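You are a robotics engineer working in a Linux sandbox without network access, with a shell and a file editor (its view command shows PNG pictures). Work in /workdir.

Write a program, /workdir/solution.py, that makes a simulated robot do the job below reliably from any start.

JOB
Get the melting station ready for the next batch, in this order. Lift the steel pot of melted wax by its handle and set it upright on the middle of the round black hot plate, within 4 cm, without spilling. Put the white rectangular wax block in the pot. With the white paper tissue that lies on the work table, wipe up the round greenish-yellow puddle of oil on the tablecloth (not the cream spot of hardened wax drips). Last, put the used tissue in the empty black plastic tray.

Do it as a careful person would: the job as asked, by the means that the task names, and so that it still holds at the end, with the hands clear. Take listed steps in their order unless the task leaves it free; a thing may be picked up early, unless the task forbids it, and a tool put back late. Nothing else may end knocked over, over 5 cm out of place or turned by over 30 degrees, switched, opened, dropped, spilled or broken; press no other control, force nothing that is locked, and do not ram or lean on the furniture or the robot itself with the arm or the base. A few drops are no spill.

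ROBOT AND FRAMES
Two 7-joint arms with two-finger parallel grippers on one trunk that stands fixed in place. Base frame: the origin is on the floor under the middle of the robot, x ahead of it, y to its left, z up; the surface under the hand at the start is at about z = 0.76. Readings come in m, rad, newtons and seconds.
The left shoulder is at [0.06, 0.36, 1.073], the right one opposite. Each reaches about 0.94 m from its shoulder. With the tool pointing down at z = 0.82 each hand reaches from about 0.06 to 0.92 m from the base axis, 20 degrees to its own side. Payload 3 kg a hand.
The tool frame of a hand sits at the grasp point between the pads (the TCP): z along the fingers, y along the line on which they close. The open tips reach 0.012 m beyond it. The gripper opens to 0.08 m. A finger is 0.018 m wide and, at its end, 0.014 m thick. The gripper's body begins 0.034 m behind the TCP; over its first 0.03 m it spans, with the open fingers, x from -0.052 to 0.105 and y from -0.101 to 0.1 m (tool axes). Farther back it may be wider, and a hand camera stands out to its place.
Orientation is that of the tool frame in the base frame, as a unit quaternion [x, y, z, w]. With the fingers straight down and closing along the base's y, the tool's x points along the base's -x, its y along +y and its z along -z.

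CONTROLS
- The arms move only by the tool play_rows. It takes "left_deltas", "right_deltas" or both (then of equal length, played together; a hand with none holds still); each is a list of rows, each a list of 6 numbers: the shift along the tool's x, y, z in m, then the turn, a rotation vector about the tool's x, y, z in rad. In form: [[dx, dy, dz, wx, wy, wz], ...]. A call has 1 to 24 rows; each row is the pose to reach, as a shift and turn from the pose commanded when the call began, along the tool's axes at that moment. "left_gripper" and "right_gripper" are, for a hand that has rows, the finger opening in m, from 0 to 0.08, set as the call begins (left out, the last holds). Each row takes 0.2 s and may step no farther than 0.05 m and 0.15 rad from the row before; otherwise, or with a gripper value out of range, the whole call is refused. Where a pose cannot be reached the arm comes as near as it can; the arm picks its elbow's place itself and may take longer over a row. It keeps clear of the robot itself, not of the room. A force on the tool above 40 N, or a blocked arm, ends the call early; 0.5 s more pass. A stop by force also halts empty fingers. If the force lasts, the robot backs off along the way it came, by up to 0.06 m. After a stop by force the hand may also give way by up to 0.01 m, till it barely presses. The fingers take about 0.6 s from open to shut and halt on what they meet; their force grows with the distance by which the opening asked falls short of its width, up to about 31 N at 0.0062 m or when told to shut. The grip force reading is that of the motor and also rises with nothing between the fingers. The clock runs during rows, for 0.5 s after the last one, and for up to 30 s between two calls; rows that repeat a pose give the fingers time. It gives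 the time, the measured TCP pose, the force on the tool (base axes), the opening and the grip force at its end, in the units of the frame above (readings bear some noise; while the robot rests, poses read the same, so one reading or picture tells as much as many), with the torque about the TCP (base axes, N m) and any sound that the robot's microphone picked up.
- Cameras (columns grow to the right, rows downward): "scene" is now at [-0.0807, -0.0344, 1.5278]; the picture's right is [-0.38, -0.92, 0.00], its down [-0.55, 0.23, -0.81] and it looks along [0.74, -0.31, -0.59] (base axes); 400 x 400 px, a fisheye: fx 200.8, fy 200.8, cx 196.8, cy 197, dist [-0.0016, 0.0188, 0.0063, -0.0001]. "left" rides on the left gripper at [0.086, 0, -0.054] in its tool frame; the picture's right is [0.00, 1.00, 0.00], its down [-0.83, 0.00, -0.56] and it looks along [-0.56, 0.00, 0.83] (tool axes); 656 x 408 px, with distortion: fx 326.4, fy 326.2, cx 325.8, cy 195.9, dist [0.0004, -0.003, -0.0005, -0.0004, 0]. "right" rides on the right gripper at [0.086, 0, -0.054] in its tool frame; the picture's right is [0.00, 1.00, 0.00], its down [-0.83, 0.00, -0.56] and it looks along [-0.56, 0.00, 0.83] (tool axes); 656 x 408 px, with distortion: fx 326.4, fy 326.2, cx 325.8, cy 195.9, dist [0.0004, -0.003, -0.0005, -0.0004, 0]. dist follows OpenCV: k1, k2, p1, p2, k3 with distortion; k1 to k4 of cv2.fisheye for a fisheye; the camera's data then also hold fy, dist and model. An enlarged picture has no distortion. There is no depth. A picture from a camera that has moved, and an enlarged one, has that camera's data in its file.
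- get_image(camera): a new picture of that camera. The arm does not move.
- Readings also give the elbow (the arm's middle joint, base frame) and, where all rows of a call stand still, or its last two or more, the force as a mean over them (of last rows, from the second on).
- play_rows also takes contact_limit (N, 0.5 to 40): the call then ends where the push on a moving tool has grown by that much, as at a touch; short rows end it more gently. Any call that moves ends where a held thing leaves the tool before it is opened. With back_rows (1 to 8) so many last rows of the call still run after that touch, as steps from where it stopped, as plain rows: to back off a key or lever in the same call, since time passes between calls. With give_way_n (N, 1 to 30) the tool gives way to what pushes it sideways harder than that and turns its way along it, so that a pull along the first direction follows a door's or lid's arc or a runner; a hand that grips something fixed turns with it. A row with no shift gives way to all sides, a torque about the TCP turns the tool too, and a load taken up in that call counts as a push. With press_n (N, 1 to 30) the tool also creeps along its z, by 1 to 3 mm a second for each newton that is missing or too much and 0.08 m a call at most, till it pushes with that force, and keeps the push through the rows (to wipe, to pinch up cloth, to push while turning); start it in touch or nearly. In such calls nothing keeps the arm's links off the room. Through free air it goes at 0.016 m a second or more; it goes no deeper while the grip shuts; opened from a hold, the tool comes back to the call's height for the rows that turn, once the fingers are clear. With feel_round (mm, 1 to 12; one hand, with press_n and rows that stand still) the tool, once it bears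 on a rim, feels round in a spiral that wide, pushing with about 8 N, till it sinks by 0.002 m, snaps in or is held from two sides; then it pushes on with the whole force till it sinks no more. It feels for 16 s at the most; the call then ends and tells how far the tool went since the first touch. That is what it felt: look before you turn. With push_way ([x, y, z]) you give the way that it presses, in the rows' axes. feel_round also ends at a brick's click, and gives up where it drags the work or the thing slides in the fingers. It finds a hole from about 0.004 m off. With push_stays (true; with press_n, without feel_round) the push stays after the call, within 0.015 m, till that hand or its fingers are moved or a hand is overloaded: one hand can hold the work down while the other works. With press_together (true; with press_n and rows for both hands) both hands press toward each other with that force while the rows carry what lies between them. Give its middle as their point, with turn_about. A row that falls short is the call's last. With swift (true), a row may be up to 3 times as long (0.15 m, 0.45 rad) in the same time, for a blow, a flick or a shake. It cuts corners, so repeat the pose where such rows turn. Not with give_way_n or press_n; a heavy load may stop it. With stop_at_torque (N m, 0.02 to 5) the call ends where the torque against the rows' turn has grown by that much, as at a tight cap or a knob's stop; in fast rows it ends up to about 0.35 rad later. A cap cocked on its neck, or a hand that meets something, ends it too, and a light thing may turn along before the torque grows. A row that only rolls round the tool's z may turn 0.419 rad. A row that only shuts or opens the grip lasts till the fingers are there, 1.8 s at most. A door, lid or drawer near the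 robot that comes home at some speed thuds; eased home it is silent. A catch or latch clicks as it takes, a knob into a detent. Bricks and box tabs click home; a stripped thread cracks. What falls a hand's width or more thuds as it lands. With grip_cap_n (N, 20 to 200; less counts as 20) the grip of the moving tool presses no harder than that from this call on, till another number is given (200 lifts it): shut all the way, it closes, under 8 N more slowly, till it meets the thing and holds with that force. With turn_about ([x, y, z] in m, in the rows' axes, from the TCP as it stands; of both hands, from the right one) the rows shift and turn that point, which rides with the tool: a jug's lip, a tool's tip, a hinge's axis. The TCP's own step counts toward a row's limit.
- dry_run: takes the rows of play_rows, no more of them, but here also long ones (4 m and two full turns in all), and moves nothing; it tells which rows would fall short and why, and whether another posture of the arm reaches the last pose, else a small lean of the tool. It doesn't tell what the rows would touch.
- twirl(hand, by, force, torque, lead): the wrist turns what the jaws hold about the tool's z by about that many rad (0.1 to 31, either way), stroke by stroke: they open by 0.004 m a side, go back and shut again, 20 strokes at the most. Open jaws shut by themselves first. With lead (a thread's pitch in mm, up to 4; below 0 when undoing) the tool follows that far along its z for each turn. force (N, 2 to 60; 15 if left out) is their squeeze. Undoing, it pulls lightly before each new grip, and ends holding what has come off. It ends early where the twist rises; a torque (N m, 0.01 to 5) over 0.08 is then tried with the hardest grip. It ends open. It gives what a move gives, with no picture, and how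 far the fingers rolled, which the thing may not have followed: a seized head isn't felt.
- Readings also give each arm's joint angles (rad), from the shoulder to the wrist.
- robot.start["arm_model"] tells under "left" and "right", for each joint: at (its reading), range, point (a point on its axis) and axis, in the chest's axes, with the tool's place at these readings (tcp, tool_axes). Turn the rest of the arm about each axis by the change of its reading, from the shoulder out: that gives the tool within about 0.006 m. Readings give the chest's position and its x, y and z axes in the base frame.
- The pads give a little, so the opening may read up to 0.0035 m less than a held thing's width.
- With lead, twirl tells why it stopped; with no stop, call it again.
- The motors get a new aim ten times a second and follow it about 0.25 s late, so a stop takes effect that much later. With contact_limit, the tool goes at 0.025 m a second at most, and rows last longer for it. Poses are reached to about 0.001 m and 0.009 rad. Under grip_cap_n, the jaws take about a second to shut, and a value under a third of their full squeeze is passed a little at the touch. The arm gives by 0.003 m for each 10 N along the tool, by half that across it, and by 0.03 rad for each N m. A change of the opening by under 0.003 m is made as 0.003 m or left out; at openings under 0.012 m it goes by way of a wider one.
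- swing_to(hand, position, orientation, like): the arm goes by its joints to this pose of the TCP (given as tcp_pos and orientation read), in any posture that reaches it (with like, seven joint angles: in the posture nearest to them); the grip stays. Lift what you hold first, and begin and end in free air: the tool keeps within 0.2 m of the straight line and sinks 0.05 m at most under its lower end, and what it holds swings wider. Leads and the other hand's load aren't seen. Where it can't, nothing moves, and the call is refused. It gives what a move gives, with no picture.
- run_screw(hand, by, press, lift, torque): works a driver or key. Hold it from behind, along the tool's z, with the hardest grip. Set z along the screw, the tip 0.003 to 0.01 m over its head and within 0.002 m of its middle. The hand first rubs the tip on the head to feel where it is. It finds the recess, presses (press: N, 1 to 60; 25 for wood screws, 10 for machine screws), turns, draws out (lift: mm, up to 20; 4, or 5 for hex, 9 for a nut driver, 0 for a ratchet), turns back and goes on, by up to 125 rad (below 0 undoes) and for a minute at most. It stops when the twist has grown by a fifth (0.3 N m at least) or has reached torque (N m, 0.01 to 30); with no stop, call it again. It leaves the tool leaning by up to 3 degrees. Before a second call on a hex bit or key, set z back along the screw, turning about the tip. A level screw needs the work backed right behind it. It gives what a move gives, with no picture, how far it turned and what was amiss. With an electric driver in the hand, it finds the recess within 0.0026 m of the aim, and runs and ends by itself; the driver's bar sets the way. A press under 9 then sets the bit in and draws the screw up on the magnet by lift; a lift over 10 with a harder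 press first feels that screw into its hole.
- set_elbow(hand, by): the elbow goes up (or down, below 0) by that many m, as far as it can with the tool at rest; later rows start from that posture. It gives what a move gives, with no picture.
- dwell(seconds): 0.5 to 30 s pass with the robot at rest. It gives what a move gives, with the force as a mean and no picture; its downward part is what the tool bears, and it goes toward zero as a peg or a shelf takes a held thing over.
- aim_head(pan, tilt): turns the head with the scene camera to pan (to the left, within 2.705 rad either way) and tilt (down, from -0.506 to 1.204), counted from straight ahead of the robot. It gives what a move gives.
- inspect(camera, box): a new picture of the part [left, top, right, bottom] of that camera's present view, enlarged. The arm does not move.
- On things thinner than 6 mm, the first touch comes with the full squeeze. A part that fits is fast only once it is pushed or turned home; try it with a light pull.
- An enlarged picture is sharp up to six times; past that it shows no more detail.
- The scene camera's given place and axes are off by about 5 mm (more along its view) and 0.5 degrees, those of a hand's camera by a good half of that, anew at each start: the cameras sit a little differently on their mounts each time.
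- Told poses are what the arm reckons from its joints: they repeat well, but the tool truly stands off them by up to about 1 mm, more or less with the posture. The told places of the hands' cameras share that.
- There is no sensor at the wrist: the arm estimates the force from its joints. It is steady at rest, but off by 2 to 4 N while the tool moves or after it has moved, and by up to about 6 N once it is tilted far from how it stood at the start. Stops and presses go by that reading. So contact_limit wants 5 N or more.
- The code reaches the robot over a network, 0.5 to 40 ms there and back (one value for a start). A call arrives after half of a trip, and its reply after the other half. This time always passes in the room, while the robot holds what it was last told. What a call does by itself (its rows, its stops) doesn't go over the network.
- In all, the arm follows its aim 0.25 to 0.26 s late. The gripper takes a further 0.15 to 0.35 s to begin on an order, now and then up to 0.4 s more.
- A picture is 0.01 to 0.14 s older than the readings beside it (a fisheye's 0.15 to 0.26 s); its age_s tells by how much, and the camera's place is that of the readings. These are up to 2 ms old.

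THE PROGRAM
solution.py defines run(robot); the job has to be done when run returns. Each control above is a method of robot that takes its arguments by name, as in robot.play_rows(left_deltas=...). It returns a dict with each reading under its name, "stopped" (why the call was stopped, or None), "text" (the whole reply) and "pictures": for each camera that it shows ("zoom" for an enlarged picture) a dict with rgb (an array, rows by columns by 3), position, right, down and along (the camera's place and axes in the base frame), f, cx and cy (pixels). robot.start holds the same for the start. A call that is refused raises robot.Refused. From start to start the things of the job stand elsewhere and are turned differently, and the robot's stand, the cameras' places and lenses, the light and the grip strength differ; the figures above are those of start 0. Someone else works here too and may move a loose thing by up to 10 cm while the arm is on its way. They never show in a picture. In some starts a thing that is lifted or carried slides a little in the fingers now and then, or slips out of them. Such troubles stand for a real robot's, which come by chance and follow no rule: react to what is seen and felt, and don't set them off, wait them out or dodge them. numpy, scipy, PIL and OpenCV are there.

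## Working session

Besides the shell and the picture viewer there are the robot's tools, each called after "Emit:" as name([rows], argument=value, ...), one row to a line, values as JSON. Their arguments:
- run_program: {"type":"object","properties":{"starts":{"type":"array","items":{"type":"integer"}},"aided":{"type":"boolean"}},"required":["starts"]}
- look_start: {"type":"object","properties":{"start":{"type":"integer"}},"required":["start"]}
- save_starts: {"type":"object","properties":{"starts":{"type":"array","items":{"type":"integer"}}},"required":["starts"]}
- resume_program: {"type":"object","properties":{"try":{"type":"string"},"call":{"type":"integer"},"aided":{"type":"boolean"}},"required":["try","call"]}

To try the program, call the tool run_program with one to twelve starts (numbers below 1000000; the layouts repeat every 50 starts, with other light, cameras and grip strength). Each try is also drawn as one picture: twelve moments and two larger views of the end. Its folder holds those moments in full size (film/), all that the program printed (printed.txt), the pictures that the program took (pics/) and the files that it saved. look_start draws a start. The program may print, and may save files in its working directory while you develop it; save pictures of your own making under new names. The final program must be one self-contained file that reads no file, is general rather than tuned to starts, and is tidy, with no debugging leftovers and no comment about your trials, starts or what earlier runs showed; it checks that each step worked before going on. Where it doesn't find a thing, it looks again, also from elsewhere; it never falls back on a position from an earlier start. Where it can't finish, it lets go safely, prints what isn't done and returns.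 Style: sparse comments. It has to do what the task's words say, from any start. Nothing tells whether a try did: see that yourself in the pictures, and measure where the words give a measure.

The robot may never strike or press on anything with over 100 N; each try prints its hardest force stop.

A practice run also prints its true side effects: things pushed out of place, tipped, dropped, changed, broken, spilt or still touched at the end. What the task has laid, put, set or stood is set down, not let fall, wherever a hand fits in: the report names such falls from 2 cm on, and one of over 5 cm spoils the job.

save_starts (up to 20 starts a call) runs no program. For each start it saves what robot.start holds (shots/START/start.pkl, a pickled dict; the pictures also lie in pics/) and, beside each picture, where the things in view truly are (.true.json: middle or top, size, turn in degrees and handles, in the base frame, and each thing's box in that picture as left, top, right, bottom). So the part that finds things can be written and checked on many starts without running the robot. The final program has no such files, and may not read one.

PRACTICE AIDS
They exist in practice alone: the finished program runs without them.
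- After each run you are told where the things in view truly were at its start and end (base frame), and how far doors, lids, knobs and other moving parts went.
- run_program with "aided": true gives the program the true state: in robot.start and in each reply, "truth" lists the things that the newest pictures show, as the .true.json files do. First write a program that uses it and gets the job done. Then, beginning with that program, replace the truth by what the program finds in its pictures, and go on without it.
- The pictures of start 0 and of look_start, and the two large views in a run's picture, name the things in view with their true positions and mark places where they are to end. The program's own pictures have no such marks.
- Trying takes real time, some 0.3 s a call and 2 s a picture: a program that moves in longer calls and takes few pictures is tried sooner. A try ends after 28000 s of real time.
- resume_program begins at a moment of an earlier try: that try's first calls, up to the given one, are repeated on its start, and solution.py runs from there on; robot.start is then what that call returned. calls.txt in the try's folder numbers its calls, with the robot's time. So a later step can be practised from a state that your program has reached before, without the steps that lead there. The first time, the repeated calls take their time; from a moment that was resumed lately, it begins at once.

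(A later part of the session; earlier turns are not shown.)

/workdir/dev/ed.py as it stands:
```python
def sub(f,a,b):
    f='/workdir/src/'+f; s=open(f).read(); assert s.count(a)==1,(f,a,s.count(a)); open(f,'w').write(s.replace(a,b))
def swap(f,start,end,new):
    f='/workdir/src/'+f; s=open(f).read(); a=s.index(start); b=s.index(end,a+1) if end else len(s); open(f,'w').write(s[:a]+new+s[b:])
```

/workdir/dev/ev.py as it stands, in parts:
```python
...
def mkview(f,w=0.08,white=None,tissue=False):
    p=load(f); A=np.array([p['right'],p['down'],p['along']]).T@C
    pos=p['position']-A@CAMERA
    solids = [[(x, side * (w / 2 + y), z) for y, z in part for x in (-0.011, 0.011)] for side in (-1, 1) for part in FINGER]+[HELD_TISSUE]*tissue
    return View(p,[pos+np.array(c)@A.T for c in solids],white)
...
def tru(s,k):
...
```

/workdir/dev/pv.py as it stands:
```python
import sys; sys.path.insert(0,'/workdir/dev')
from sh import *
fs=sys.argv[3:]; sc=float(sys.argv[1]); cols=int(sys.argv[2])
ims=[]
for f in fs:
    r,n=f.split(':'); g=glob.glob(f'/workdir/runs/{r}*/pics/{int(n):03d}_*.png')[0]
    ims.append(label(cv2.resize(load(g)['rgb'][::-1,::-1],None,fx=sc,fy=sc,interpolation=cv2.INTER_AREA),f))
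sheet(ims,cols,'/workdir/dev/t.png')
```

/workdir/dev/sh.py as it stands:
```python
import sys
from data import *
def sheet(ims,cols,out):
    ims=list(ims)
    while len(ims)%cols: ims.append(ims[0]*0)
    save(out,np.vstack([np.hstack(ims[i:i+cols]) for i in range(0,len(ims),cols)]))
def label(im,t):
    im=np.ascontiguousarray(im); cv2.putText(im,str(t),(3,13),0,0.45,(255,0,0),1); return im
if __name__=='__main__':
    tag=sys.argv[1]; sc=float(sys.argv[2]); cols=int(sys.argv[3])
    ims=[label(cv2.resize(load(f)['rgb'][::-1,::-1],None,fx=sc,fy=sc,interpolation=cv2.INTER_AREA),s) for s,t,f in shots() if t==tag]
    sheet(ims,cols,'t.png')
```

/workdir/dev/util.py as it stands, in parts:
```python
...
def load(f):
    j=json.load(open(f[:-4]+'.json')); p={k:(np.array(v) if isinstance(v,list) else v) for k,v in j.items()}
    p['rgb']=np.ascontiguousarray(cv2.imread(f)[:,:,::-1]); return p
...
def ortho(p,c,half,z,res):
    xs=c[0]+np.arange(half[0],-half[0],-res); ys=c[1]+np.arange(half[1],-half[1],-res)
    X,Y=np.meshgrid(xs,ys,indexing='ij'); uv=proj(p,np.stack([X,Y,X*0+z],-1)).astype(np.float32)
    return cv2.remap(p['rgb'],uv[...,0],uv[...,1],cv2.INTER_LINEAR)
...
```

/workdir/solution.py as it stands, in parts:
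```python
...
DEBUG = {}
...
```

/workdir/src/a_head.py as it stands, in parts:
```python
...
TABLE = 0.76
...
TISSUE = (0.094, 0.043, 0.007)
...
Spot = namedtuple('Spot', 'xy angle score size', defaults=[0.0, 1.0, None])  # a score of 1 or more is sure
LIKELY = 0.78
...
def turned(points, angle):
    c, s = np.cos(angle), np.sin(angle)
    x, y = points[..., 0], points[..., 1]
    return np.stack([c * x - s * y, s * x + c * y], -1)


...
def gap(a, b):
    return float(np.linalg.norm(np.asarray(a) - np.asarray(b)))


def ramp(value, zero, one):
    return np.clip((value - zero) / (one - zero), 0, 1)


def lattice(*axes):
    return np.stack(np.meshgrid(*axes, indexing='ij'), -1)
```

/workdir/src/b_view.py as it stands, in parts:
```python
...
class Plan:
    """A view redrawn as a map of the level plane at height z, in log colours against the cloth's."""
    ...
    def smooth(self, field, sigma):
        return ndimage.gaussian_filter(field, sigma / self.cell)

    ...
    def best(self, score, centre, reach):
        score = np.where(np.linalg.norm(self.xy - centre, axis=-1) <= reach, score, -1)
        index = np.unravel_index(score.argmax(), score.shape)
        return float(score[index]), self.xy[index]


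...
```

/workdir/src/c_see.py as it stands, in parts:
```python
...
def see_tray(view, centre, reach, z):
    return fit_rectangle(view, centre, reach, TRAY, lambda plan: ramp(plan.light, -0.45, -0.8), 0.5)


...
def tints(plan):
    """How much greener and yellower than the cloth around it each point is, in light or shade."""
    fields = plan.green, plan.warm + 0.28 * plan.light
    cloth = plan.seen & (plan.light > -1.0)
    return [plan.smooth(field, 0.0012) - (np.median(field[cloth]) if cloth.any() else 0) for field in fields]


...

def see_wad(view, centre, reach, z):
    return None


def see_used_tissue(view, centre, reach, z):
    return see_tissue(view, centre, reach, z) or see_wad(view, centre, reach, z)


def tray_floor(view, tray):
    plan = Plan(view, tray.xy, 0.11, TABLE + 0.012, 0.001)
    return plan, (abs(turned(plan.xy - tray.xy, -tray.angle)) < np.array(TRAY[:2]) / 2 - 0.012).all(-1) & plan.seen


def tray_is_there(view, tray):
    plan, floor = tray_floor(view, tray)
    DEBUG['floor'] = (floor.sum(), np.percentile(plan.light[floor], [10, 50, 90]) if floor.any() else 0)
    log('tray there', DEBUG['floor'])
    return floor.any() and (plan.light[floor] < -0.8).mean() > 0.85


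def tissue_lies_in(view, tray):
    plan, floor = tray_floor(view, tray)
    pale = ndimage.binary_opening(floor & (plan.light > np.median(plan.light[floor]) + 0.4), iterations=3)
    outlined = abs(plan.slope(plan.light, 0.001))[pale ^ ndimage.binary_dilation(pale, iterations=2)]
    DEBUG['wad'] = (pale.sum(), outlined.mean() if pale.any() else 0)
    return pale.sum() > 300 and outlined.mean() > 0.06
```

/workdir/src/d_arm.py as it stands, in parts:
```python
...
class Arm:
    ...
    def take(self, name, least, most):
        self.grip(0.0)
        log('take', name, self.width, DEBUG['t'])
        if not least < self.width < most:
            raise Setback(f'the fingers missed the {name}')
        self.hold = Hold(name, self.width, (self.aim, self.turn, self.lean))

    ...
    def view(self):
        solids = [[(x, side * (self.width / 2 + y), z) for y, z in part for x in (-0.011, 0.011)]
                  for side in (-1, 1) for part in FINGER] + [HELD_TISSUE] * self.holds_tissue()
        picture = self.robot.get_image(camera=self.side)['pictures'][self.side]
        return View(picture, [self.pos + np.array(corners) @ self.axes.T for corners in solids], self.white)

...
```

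```bash
cd /workdir; for s in 104 107 111; do echo == $s; grep -v '^wide\|^stroke\|elbow' runs/021_start$s/log.txt | grep -v '^close right tissue\|^hover tissue' | sed -E 's/stopped in row.*//' | cut -c1-170; grep -c stroke runs/021_start$s/log.txt; done
```

```text
== 104
close right oil puddle ((0.4508 -0.1021) 0. 1.9711) {p=((20.38 2.2937 1.9711 -0.2852 0.5401))}
oil 2662 ((418 0.3721 -0.0344 0.0282 0.0304) (2244 0.4507 -0.102 0.1098 0.0572)) 0
close right tray ((0.462 -0.3583) 0.8502 1.7067) {w0.085=1.7067}
  ended right 33.2 (0.6304 -0.1166 0.7741) (0.6301 -0.1167 0.768) 
touch (0.6304 -0.1166 0.7741) (0.6 -1. 0.8)
take tissue 0.0026 36.3
wad (0.538 -0.065 0.764) 0.0718 0.779 0.23
wad (0.538 -0.065 0.764) 0.0718 0.779 0.23
  ended right 57. (0.5375 -0.0647 0.7741) (0.538 -0.065 0.768) 
touch (0.5375 -0.0647 0.7741) (-0.5 0.2 0.)
take tissue 0.0029 59.9
oil 1490 ((1490 0.4358 -0.1034 0.0617 0.0351)) 413
wad (0.388 -0.05 0.764) 0.0368 0.783 0.1
wad (0.388 -0.05 0.764) 0.0368 0.783 0.1
  ended right 114. (0.3889 -0.0501 0.7738) (0.388 -0.05 0.768) 
touch (0.3889 -0.0501 0.7738) (-1. 0.6 0.2)
take tissue 0.0029 116.5
oil 0 () 413
wad (0.447 -0.1 0.764) 0.0309 0.782 0.08
wad (0.447 -0.1 0.764) 0.0309 0.782 0.08
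  ended right 171.7 (0.4466 -0.0999 0.774) (0.447 -0.1 0.768) 
touch (0.4466 -0.0999 0.774) (-1.7 0.2 -1.5)
take tissue 0.0037 178.6
oil 110 ((110 0.429 -0.1209 0.0318 0.0349)) 410
oil 29 ((29 0.4466 -0.0722 0.0711 0.0153)) 406
oil 0 () 406
hover tray ((0.4614 -0.3581) 0.8532 1.7977) {w0.085=1.7977}
tray there (4502 (-1.8345 -1.7135 -1.3774))
tray (0.453 -0.3508 0.782)
close right tray ((0.462 -0.3583) 0.8472 1.6671) {w0.085=1.6671}
tissue in tray True {w0.085=1.6671 wad=(509 0.1615)}
END 249.1
15
== 107
close right oil puddle ((0.4469 -0.148) 0. 1.9756) {p=((20.48 2.2831 1.9756 -0.1969 0.4524))}
oil 2291 ((2291 0.4469 -0.1479 0.1146 0.0522)) 0
close right tray ((0.3916 -0.3243) 0.1295 1.4718) {w0.085=1.4718}
  ended right 28.4 (0.628 -0.1609 0.7737) (0.6276 -0.1606 0.768) 
touch (0.628 -0.1609 0.7737) (-1.4 -1.5 1.3)
take tissue 0.0023 31.8
wad (0.542 -0.12 0.771) 0.0681 0.791 0.2
wad (0.542 -0.12 0.771) 0.0681 0.791 0.2
  ended right 53.6 (0.5421 -0.1202 0.774) (0.542 -0.12 0.768) 
touch (0.5421 -0.1202 0.774) (-1.6 1. 0.2)
take tissue 0.0025 56.4
oil 1637 ((1637 0.4372 -0.1456 0.0678 0.0303)) 0
wad (0.398 -0.109 0.762) 0.0403 0.776 0.1
wad (0.398 -0.109 0.762) 0.0403 0.776 0.1
  ended right 100. (0.398 -0.1086 0.775) (0.398 -0.109 0.768) 
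touch (0.398 -0.1086 0.775) (-2.1 0.8 1.6)
take tissue 0.0021 106.8
oil 155 ((155 0.4348 -0.1705 0.0473 0.0285)) 0
wad (0.462 -0.159 0.763) 0.0287 0.773 0.04
wad (0.462 -0.159 0.763) 0.0287 0.773 0.04
  ended right 154.1 (0.4624 -0.1594 0.7741) (0.462 -0.159 0.768) 
touch (0.4624 -0.1594 0.7741) (-1.4 0.2 0.4)
take tissue 0.0025 157.7
oil 0 () 0
hover tray ((0.3961 -0.3256) 0.1325 1.7359) {w0.085=1.7359}
tray there (4365 (-2.1455 -1.9809 -1.0139))
tray (0.3898 -0.3129 0.7807)
close right tray ((0.393 -0.3222) 0.134 1.4758) {w0.085=1.4758}
tissue in tray False {w0.085=1.4758 wad=(221 0.1563)}
END 187.2
7
== 111
close right oil puddle ((0.4508 -0.0501) 0. 1.9883) {p=((19.8 2.2638 1.9883 -0.302 0.5097))}
oil 2201 ((2201 0.4511 -0.0499 0.1038 0.0529)) 0
close right tray ((0.3798 -0.3084) 0.167 1.5115) {w0.085=1.5115}
  ended right 29.4 (0.6307 -0.0647 0.7744) (0.6305 -0.0644 0.768) 
touch (0.6307 -0.0647 0.7744) (0. 0.2 1.2)
take tissue 0.0022 32.9
wad (0.536 -0.013 0.763) 0.077 0.779 0.22
wad (0.536 -0.013 0.763) 0.077 0.779 0.22
  ended right 54.2 (0.5361 -0.0132 0.7743) (0.536 -0.013 0.768) 
touch (0.5361 -0.0132 0.7743) (-0.9 -0.4 2.9)
take tissue 0.0027 61.
oil 996 ((906 0.4329 -0.0584 0.0824 0.0328) (90 0.4358 -0.028 0.0772 0.0199)) 0
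wad (0.389 -0.022 0.762) 0.0387 0.777 0.11
wad (0.389 -0.022 0.762) 0.0387 0.777 0.11
  ended right 104.3 (0.3892 -0.021 0.7749) (0.389 -0.022 0.768) 
touch (0.3892 -0.021 0.7749) (-2.4 1.2 1.9)
take tissue 0.0021 111.2
oil 0 () 0
wad (0.469 -0.056 0.762) 0.0365 0.768 0.04
wad (0.469 -0.056 0.762) 0.0365 0.768 0.04
  ended right 157.2 (0.4691 -0.0562 0.7746) (0.469 -0.056 0.768) 
touch (0.4691 -0.0562 0.7746) (-0.7 0.1 2.4)
take tissue 0.0022 164.1
hover tray ((0.3792 -0.3086) 0.17 1.7028) {w0.085=1.7028}
tray there (4150 (-2.147 -1.9522 -1.2144))
tray (0.3782 -0.2979 0.7822)
close right tray ((0.38 -0.3074) 0.167 1.3329) {w0.085=1.3329}
tissue in tray True {w0.085=1.3329 wad=(339 0.1511)}
END 182.2
6
```

```bash
cd /workdir/dev; cat > wd.py <<'E'
from ev import *
def wads(pat='02[1-9]_*'):
    out=[]
    for r in sorted(glob.glob('/workdir/runs/'+pat)):
        if not os.path.exists(r+'/wads.txt'): continue
        pics=[(f,json.load(open(f[:-4]+'.json'))['position']) for f in sorted(glob.glob(r+'/pics/*.png')) if '/000_' not in f]; i=0
        for l in open(r+'/wads.txt'):
            eye,held,w,t=json.loads(l)
            while gap(pics[i][1],eye)>0.0005: i+=1
            out.append((pics[i][0],held,w,t)); i+=1
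    return out
if __name__=='__main__':
    ims=[]
    for f,held,w,t in wads():
        e=load(f)['position']
        if held or t['lies_open']>0.27 or not 0.98<e[2]<1.15: continue
        ims.append(label(ortho(load(f),t['centre'],(0.07,0.07),0.767,0.0006),f[23:26]+' '+f[-13:-10]+' '+str(t['lies_open'])))
    sheet(ims,6,'t.png')
E
python wd.py
```

```text
(no output)
```

View /workdir/dev/t.png

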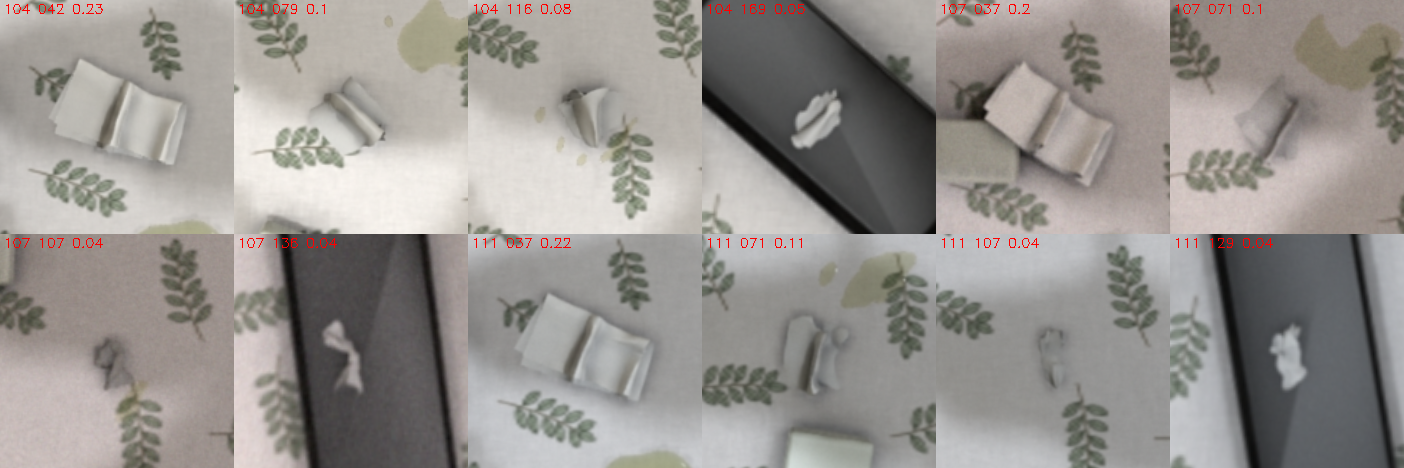

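```bash
cd /workdir/dev; python - <<'E'
from ed import *
swap('c_see.py','def see_wad','def see_used_tissue','''def see_wad(view, centre, reach, z):
    """Crumpled paper: crisp folds without colour, where the cloth's print is green and shadows are soft."""
    plan = Plan(view, centre, reach + 0.05, z, 0.001)
    green, yellow = tints(plan)
    fine = plan.smooth(plan.light, 0.0009)
    coloured = ndimage.binary_opening((abs(green) > 0.024) | (abs(yellow) > 0.13), iterations=1)
    other = ndimage.binary_opening(fine < -1.5, iterations=1) | ~plan.seen
    free = ~ndimage.binary_dilation(coloured, iterations=4) & (ndimage.distance_transform_edt(~other) > 14)
    folds = ramp(plan.smooth(plan.light, 0.003) - fine, 0.015, 0.05) * free
    DEBUG['maps'] = (plan, folds, free)
    score, xy = plan.best(plan.smooth(folds, 0.011), centre, reach)
    return Spot(xy, 0.0, score * 100)


''')
E
cat > wd2.py <<'E'
from wd import *
ims=[]
for f,held,w,t in wads():
    e=load(f)['position']
    if held or t['lies_open']>0.27 or not 0.98<e[2]<1.15 or t['centre'][1]<-0.25: continue
    v=mkview(f); c=np.array(t['centre'][:2]); r=see_wad(v,c,0.12,0.767); plan,folds,free=DEBUG['maps']
    S=plan.smooth(folds,0.011)*100; d=np.linalg.norm(plan.xy-c,axis=-1)
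    print(f[23:26],f[-13:-10],t['lies_open'],((r.xy-c)*1000).round(),round(S[d<0.025].max(),1),round(S[(d>0.06)&(d<0.15)].max(),1))
    im=np.clip(np.exp(plan.light)*200,0,255)[...,None].repeat(3,-1); im[...,2]*=0.6+0.4*free; im[...,0]=im[...,0]*(1-folds)+255*folds; im[...,1:]*=(1-folds)[...,None]
    ims.append(label(im[::-1,::-1].astype(np.uint8)[30:-30,30:-30],f[23:26]+' '+f[-13:-10]))
sheet(ims,5,'t.png')
E
python wd2.py
```

```text
104 042 0.23 [10. -3.] 24.8 17.2
104 079 0.1 [ 2. -1.] 28.8 16.5
104 116 0.08 [-4. -1.] 19.0 6.6
107 037 0.2 [ 8. -2.] 21.4 8.7
107 071 0.1 [-15.   8.] 13.3 19.2
107 107 0.04 [-3.  6.] 12.6 7.9
111 037 0.22 [-18. -26.] 22.7 16.8
111 071 0.11 [2. 4.] 24.8 15.6
111 107 0.04 [3. 3.] 12.3 10.5
```

View /workdir/dev/t.png

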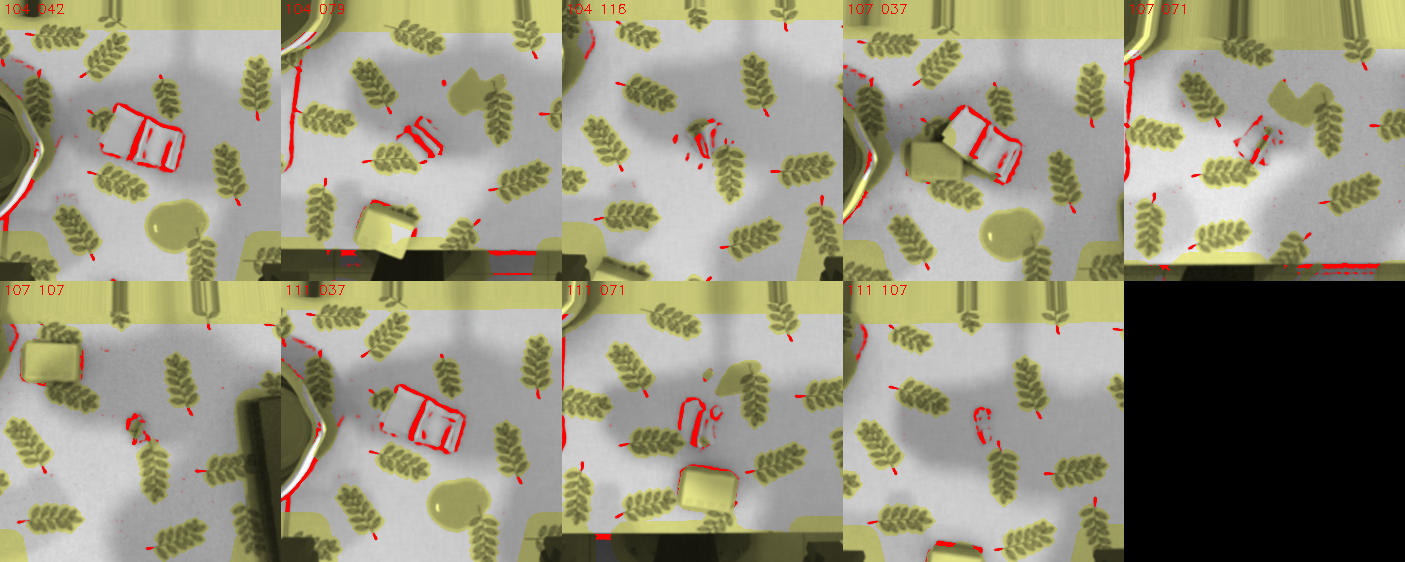

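```bash
cd /workdir/dev; python - <<'E'
from ed import *
swap('c_see.py','def see_wad','def see_used_tissue','''def see_wad(view, centre, reach, z):
    """Crumpled paper: crisp folds without colour, where the cloth's print is green and shadows are soft."""
    plan = Plan(view, centre, reach + 0.05, z, 0.001)
    green, yellow = tints(plan)
    fine, coarse = plan.smooth(plan.light, 0.0009), plan.smooth(plan.light, 0.003)
    coloured = ndimage.binary_opening((abs(green) > 0.024) | (abs(yellow) > 0.13))
    foreign = (fine < -1.5) | ((coarse < ndimage.maximum_filter(coarse, 21) - 0.75) & ~coloured) | ~plan.seen
    free = ~ndimage.binary_dilation(coloured, iterations=4) & (ndimage.distance_transform_edt(~foreign) > 14)
    folds = ramp(coarse - fine, 0.015, 0.05) * free
    DEBUG['maps'] = (plan, folds, free)
    density, xy = plan.best(plan.smooth(folds, 0.011), centre, reach)
    if density < 0.1 * LIKELY:
        return None
    groups, _ = ndimage.label(ndimage.binary_dilation(folds > 0.3, iterations=7))
    beside = groups[(folds > 0.3) & (np.linalg.norm(plan.xy - xy, axis=-1) < 0.02)]
    points = plan.xy[np.isin(groups, beside) & (folds > 0.3)]
    if len(points) < 40:
        return None
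    spreads, axes = np.linalg.eigh(np.cov(points.T))
    width, length = np.sqrt(10 * spreads)
    DEBUG['size'] = (length, width)
    if length > 0.12 or width < 0.008:
        return None
    return Spot(points.mean(0), float(np.arctan2(*axes[::-1, 1])), density / 0.1, np.clip([length], 0.05, TISSUE[0]))


''')
swap('c_see.py','def tray_floor',None,'''def tray_floor(view, tray):
    """The brightness of the tray's floor, in rows across it, and where it is in view."""
    plan = Plan(view, tray.xy, 0.11, TABLE + 0.01, 0.001)
    floor = tray.xy + turned(lattice(np.arange(-0.088, 0.088, 0.001), np.arange(-0.03, 0.03, 0.001)), tray.angle)
    return plan.take(plan.light, floor), plan.take(plan.seen.astype(float), floor) > 0.5


def tray_is_there(view, tray):
    light, seen = tray_floor(view, tray)
    log('tray there', seen.sum(), (light[seen] < -1.0).mean())
    return seen.any() and (light[seen] < -1.0).mean() > 0.8


def tissue_lies_in(view, tray):
    light, seen = tray_floor(view, tray)
    pale = seen & (ndimage.white_tophat(light, size=(81, 1)) > 0.5)  # unlike the floor's broad sheen
    DEBUG['wad'] = ndimage.binary_opening(pale, iterations=2).sum()
    return ndimage.binary_opening(pale, iterations=2).sum() > 100


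''')
E
cat > wd2.py <<'E'
from wd import *
def log(*a): pass
import ev; ev.log=log
for f,held,w,t in wads():
    e=load(f)['position']
    if held or t['lies_open']>0.27 or t['centre'][1]<-0.25: continue
    v=mkview(f,w); c=np.array(t['centre'][:2]); DEBUG.clear(); r=see_wad(v,c+0.003,0.12 if e[2]>0.98 else 0.04,0.767)
    print(f[23:26],f[-13:-10],round(e[2],2),t['lies_open'],r and (((r.xy-c)*1000).round(),round(r.score,2),round(r.angle%np.pi,2)),np.round(DEBUG.get('size',0),3))
print('false')
for f in sorted(glob.glob('/workdir/runs/019*/pics/*_right.png')):
    s=int(f.split('start')[1][:3]); p=load(f); e=p['position']
    if not 1.0<e[2]<1.14 or p['along'][2]>-0.9 or '/000' in f: continue
    v=mkview(f); c=e[:2]+p['along'][:2]*0.3; DEBUG.clear(); r=see_wad(v,c,0.14,0.767)
    if r and gap(r.xy,tru(s,'tissue')[0])>0.03: print(s,f[-13:-10],(r.xy-tru(s,'puddle')[0]).round(2),round(r.score,2),np.round(DEBUG['size'],3))
print('tray'); neg=[]
for f in sorted(glob.glob('/workdir/runs/0[12][13489]_*/pics/*_right.png')):
    if int(f.split('runs/')[1][:3])<13: continue
    s=int(f.split('start')[1].split('/')[0]); p=load(f); e=p['position']; c,a,_=tru(s,'tray')
    if gap(e[:2],c)>0.1 or not 1.05<e[2]<1.2: continue
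    v=mkview(f); t=see_tray(v,c,0.05,0)
    if t: tissue_lies_in(v,t); neg.append((int(DEBUG['wad']),f[14:17]+'/%d/'%s+f[-13:-10]))
print(len(neg),[n for n in neg if n[0]>0])
E
python wd2.py; python pv.py 1 2 019_start109:26 019_start108:18
```

```text
104 039 1.22 0.23 (array([  2., -13.]), 1.95, 0.96) [0.069 0.055]
104 042 1.05 0.23 (array([-1., -9.]), 2.48, 1.02) [0.071 0.055]
104 045 0.9 0.23 None [0.159 0.05 ]
104 076 1.22 0.1 None [0.019 0.008]
104 079 1.05 0.1 (array([ 1., -1.]), 2.88, 0.75) [0.042 0.026]
104 083 0.9 0.1 (array([17.,  7.]), 2.44, 2.67) [0.05  0.029]
104 114 1.22 0.08 (array([-6., -3.]), 1.92, 2.22) [0.035 0.025]
104 116 1.05 0.08 (array([-3., -4.]), 1.9, 2.59) [0.043 0.024]
104 120 0.9 0.08 (array([ 4., 18.]), 2.03, 2.14) [0.096 0.053]
107 035 1.22 0.2 (array([-3., -5.]), 1.84, 0.63) [0.08  0.048]
107 037 1.05 0.2 (array([ -4., -10.]), 2.14, 0.63) [0.081 0.038]
107 041 0.9 0.2 (array([-6., -3.]), 2.08, 0.55) [0.085 0.057]
107 068 1.22 0.1 (array([-1.,  4.]), 1.57, 2.83) [0.043 0.033]
107 071 1.05 0.1 (array([-3.,  7.]), 1.33, 2.85) [0.046 0.038]
107 075 0.9 0.1 (array([ 7., 22.]), 1.78, 2.19) [0.091 0.048]
107 105 1.22 0.04 (array([-5., -0.]), 1.24, 0.47) [0.034 0.021]
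107 107 1.05 0.04 (array([-7.,  3.]), 1.26, 0.53) [0.034 0.02 ]
107 111 0.9 0.04 (array([19.,  5.]), 1.77, 0.48) [0.06  0.038]
111 035 1.22 0.22 (array([  2., -15.]), 1.67, 0.92) [0.072 0.052]
111 037 1.05 0.22 (array([-0., -9.]), 2.29, 0.98) [0.073 0.053]
111 041 0.9 0.22 (array([ 0., -7.]), 2.54, 0.68) [0.083 0.052]
111 069 1.22 0.11 None 0
111 071 1.05 0.11 (array([2., 5.]), 2.48, 3.1) [0.042 0.035]
111 075 0.9 0.11 (array([-1., -5.]), 2.15, 0.04) [0.044 0.034]
111 104 1.22 0.04 (array([-3., -6.]), 1.01, 0.26) [0.044 0.018]
111 107 1.05 0.04 (array([-4.,  0.]), 1.23, 0.28) [0.043 0.02 ]
111 111 0.9 0.04 (array([-6., -9.]), 2.51, 0.28) [0.036 0.022]
false
100 081 [ 0.27 -0.09] 2.97 [0.031 0.022]
100 090 [ 0.27 -0.09] 3.15 [0.035 0.023]
101 083 [ 0.27 -0.09] 3.01 [0.034 0.022]
101 092 [ 0.27 -0.09] 2.91 [0.032 0.023]
102 093 [ 0.27 -0.09] 2.95 [0.036 0.024]
102 103 [ 0.27 -0.09] 3.03 [0.036 0.024]
103 086 [ 0.27 -0.09] 3.05 [0.037 0.023]
103 095 [ 0.27 -0.09] 3.02 [0.039 0.022]
104 085 [ 0.27 -0.09] 3.3 [0.037 0.025]
104 094 [ 0.27 -0.09] 3.08 [0.035 0.024]
106 086 [ 0.26 -0.09] 3.18 [0.036 0.023]
106 096 [ 0.26 -0.09] 3.24 [0.039 0.024]
107 081 [ 0.26 -0.09] 2.92 [0.036 0.023]
107 090 [ 0.26 -0.08] 3.25 [0.037 0.023]
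108 127 [ 0.27 -0.09] 2.81 [0.032 0.022]
108 136 [0.27 0.04] 2.66 [0.033 0.022]
109 108 [ 0.27 -0.09] 3.01 [0.03  0.025]
109 117 [ 0.27 -0.09] 2.78 [0.031 0.026]
tray
35 [(334, '018/62/183'), (134, '018/71/193'), (607, '018/71/202'), (3023, '018/74/193'), (3029, '018/74/199'), (476, '021/104/169')]
```

View /workdir/dev/t.png

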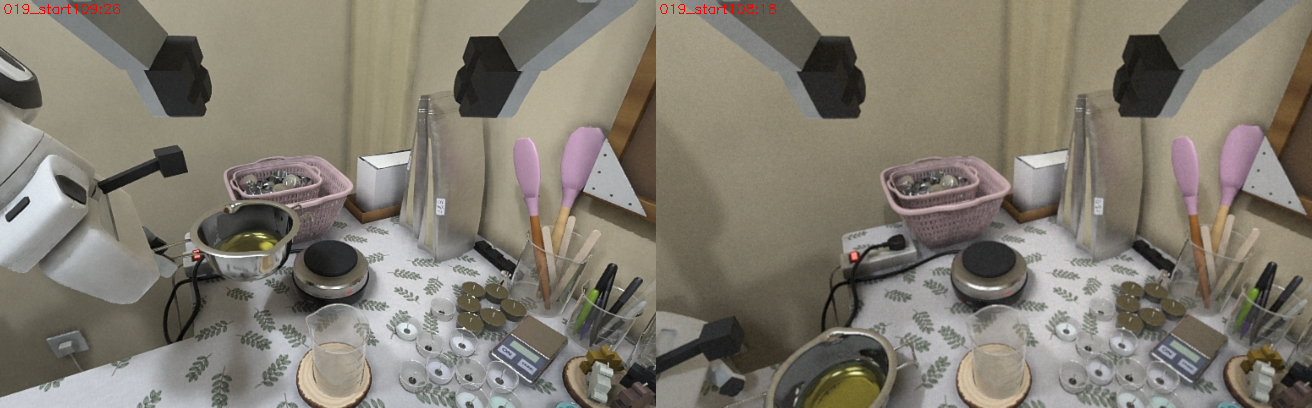

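```bash
cd /workdir/dev; cat > wd3.py <<'E'
from wd import *
def stats(v,c):
    plan=Plan(v,c,0.06,0.767,0.001); fine,coarse=plan.smooth(plan.light,0.0009),plan.smooth(plan.light,0.003); d=np.linalg.norm(plan.xy-c,axis=-1)
    g,y=tints(plan); col=ndimage.binary_dilation(ndimage.binary_opening((abs(g)>0.024)|(abs(y)>0.13)),iterations=4)
    b=plan.smooth(np.maximum(fine-coarse,0)*~col,0.006); b2=plan.smooth(abs(fine-coarse)*~col,0.008)
    return np.round([b[d<0.025].max(),b2[d<0.025].max()],3)
A=[];B=[]
for f,held,w,t in wads():
    e=load(f)['position']
    if held or t['centre'][1]<-0.25 or e[2]>1.15: continue
    A.append((round(e[2],2),t['lies_open'],*stats(mkview(f,w),np.array(t['centre'][:2]))))
print(np.array(A).T.tolist())
for f in sorted(glob.glob('/workdir/runs/01[3489]*/pics/*_right.png')):
    s=int(f.split('start')[1].split('/')[0]); p=load(f); e=p['position']; c=tru(s,'tissue')[0]
    if not 1.0<e[2]<1.14 or gap(e[:2],c)>0.07: continue
    B.append([*stats(mkview(f),c+[0.086,-0.067]),*stats(mkview(f),c+[0.094,0.046]),*stats(mkview(f),c)])
print(len(B)); print(np.percentile(B,[0,10,50,100],axis=0).round(3))
E
python wd3.py
```

```text
[[1.04, 1.14, 1.05, 0.9, 1.05, 0.9, 1.05, 0.9, 1.05, 0.9, 1.04, 1.14, 1.05, 0.9, 1.05, 0.9, 1.05, 0.9, 1.05, 0.9, 1.04, 1.15, 1.05, 0.9, 1.05, 0.9, 1.05, 0.9, 1.05, 0.9], [0.29, 0.29, 0.29, 0.29, 0.23, 0.23, 0.1, 0.1, 0.08, 0.08, 0.29, 0.29, 0.29, 0.29, 0.2, 0.2, 0.1, 0.1, 0.04, 0.04, 0.29, 0.29, 0.29, 0.29, 0.22, 0.22, 0.11, 0.11, 0.04, 0.04], [0.004999999888241291, 0.01899999938905239, 0.01899999938905239, 0.024000000208616257, 0.041999999433755875, 0.04699999839067459, 0.032999999821186066, 0.03500000014901161, 0.03099999949336052, 0.03700000047683716, 0.004999999888241291, 0.00800000037997961, 0.014999999664723873, 0.023000000044703484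, 0.03099999949336052, 0.03400000184774399, 0.019999999552965164, 0.024000000208616257, 0.017999999225139618, 0.017999999225139618, 0.008999999612569809, 0.013000000268220901, 0.017000000923871994, 0.024000000208616257, 0.04100000113248825, 0.04600000008940697, 0.03799999877810478, 0.017000000923871994, 0.014000000432133675, 0.017999999225139618], [0.006000000052154064, 0.02800000086426735, 0.029999999329447746, 0.0430000014603138, 0.08399999886751175, 0.08299999684095383, 0.05999999865889549, 0.052000001072883606, 0.03999999910593033, 0.04600000008940697, 0.00800000037997961, 0.009999999776482582, 0.026000000536441803, 0.03700000047683716, 0.04600000008940697, 0.05700000002980232, 0.029999999329447746, 0.03400000184774399, 0.029999999329447746, 0.029999999329447746, 0.00800000037997961, 0.02500000037252903, 0.02800000086426735, 0.041999999433755875, 0.07999999821186066, 0.08299999684095383, 0.07999999821186066, 0.032999999821186066, 0.027000000700354576, 0.03799999877810478]]
38
[[0.044 0.071 0.041 0.063 0.015 0.026]
 [0.056 0.091 0.043 0.066 0.017 0.027]
 [0.059 0.096 0.049 0.078 0.018 0.029]
 [0.066 0.112 0.059 0.089 0.025 0.046]]
```

```bash
cd /workdir/dev; cat > wd3.py <<'E'
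from wd import *
def stats(v,c):
    plan=Plan(v,c,0.06,0.767,0.001); d=np.linalg.norm(plan.xy-c,axis=-1)
    g,y=tints(plan); col=ndimage.binary_dilation(ndimage.binary_opening((abs(g)>0.024)|(abs(y)>0.13)),iterations=2)
    L=plan.smooth(plan.light,0.002); dep=ndimage.grey_closing(L,size=(45,45))-L
    b=plan.smooth(dep*~col,0.008); b2=plan.smooth(dep*~col,0.012)
    return [round(float(x),2) for x in (b[d<0.025].max(),b2[d<0.025].max())]
A=[];B=[];ims=[]
for f,held,w,t in wads():
    e=load(f)['position']
    if held or t['centre'][1]<-0.25 or not 1<e[2]<1.1: continue
    A.append((t['lies_open'],*stats(mkview(f,w),np.array(t['centre'][:2]))))
print(A)
for f in sorted(glob.glob('/workdir/runs/01[3489]*/pics/*_right.png')):
    s=int(f.split('start')[1].split('/')[0]); p=load(f); e=p['position']; c=tru(s,'tissue')[0]
    if not 1.0<e[2]<1.14 or gap(e[:2],c)>0.07: continue
    B.append([*stats(mkview(f),c+[0.086,-0.067]),*stats(mkview(f),c+[0.094,0.046]),*stats(mkview(f),c)])
    if len(B)%10==1: ims.append(ortho(p,c+[0.03,0],(0.1,0.12),0.767,0.0007))
print(len(B)); print(np.percentile(B,[0,10,50,100],axis=0).round(3)); sheet(ims,4,'t.png')
E
python wd3.py
```

```text
[(0.29, 0.09, 0.07), (0.29, 0.06, 0.05), (0.23, 0.21, 0.14), (0.1, 0.2, 0.14), (0.08, 0.21, 0.15), (0.29, 0.06, 0.04), (0.29, 0.05, 0.04), (0.2, 0.17, 0.13), (0.1, 0.17, 0.12), (0.04, 0.16, 0.1), (0.29, 0.18, 0.15), (0.29, 0.07, 0.05), (0.22, 0.22, 0.15), (0.11, 0.24, 0.17), (0.04, 0.11, 0.08)]
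38
[[0.29  0.22  0.26  0.23  0.05  0.04 ]
 [0.33  0.26  0.31  0.24  0.06  0.04 ]
 [0.36  0.28  0.32  0.255 0.06  0.05 ]
 [0.42  0.37  0.37  0.32  0.18  0.13 ]]
```

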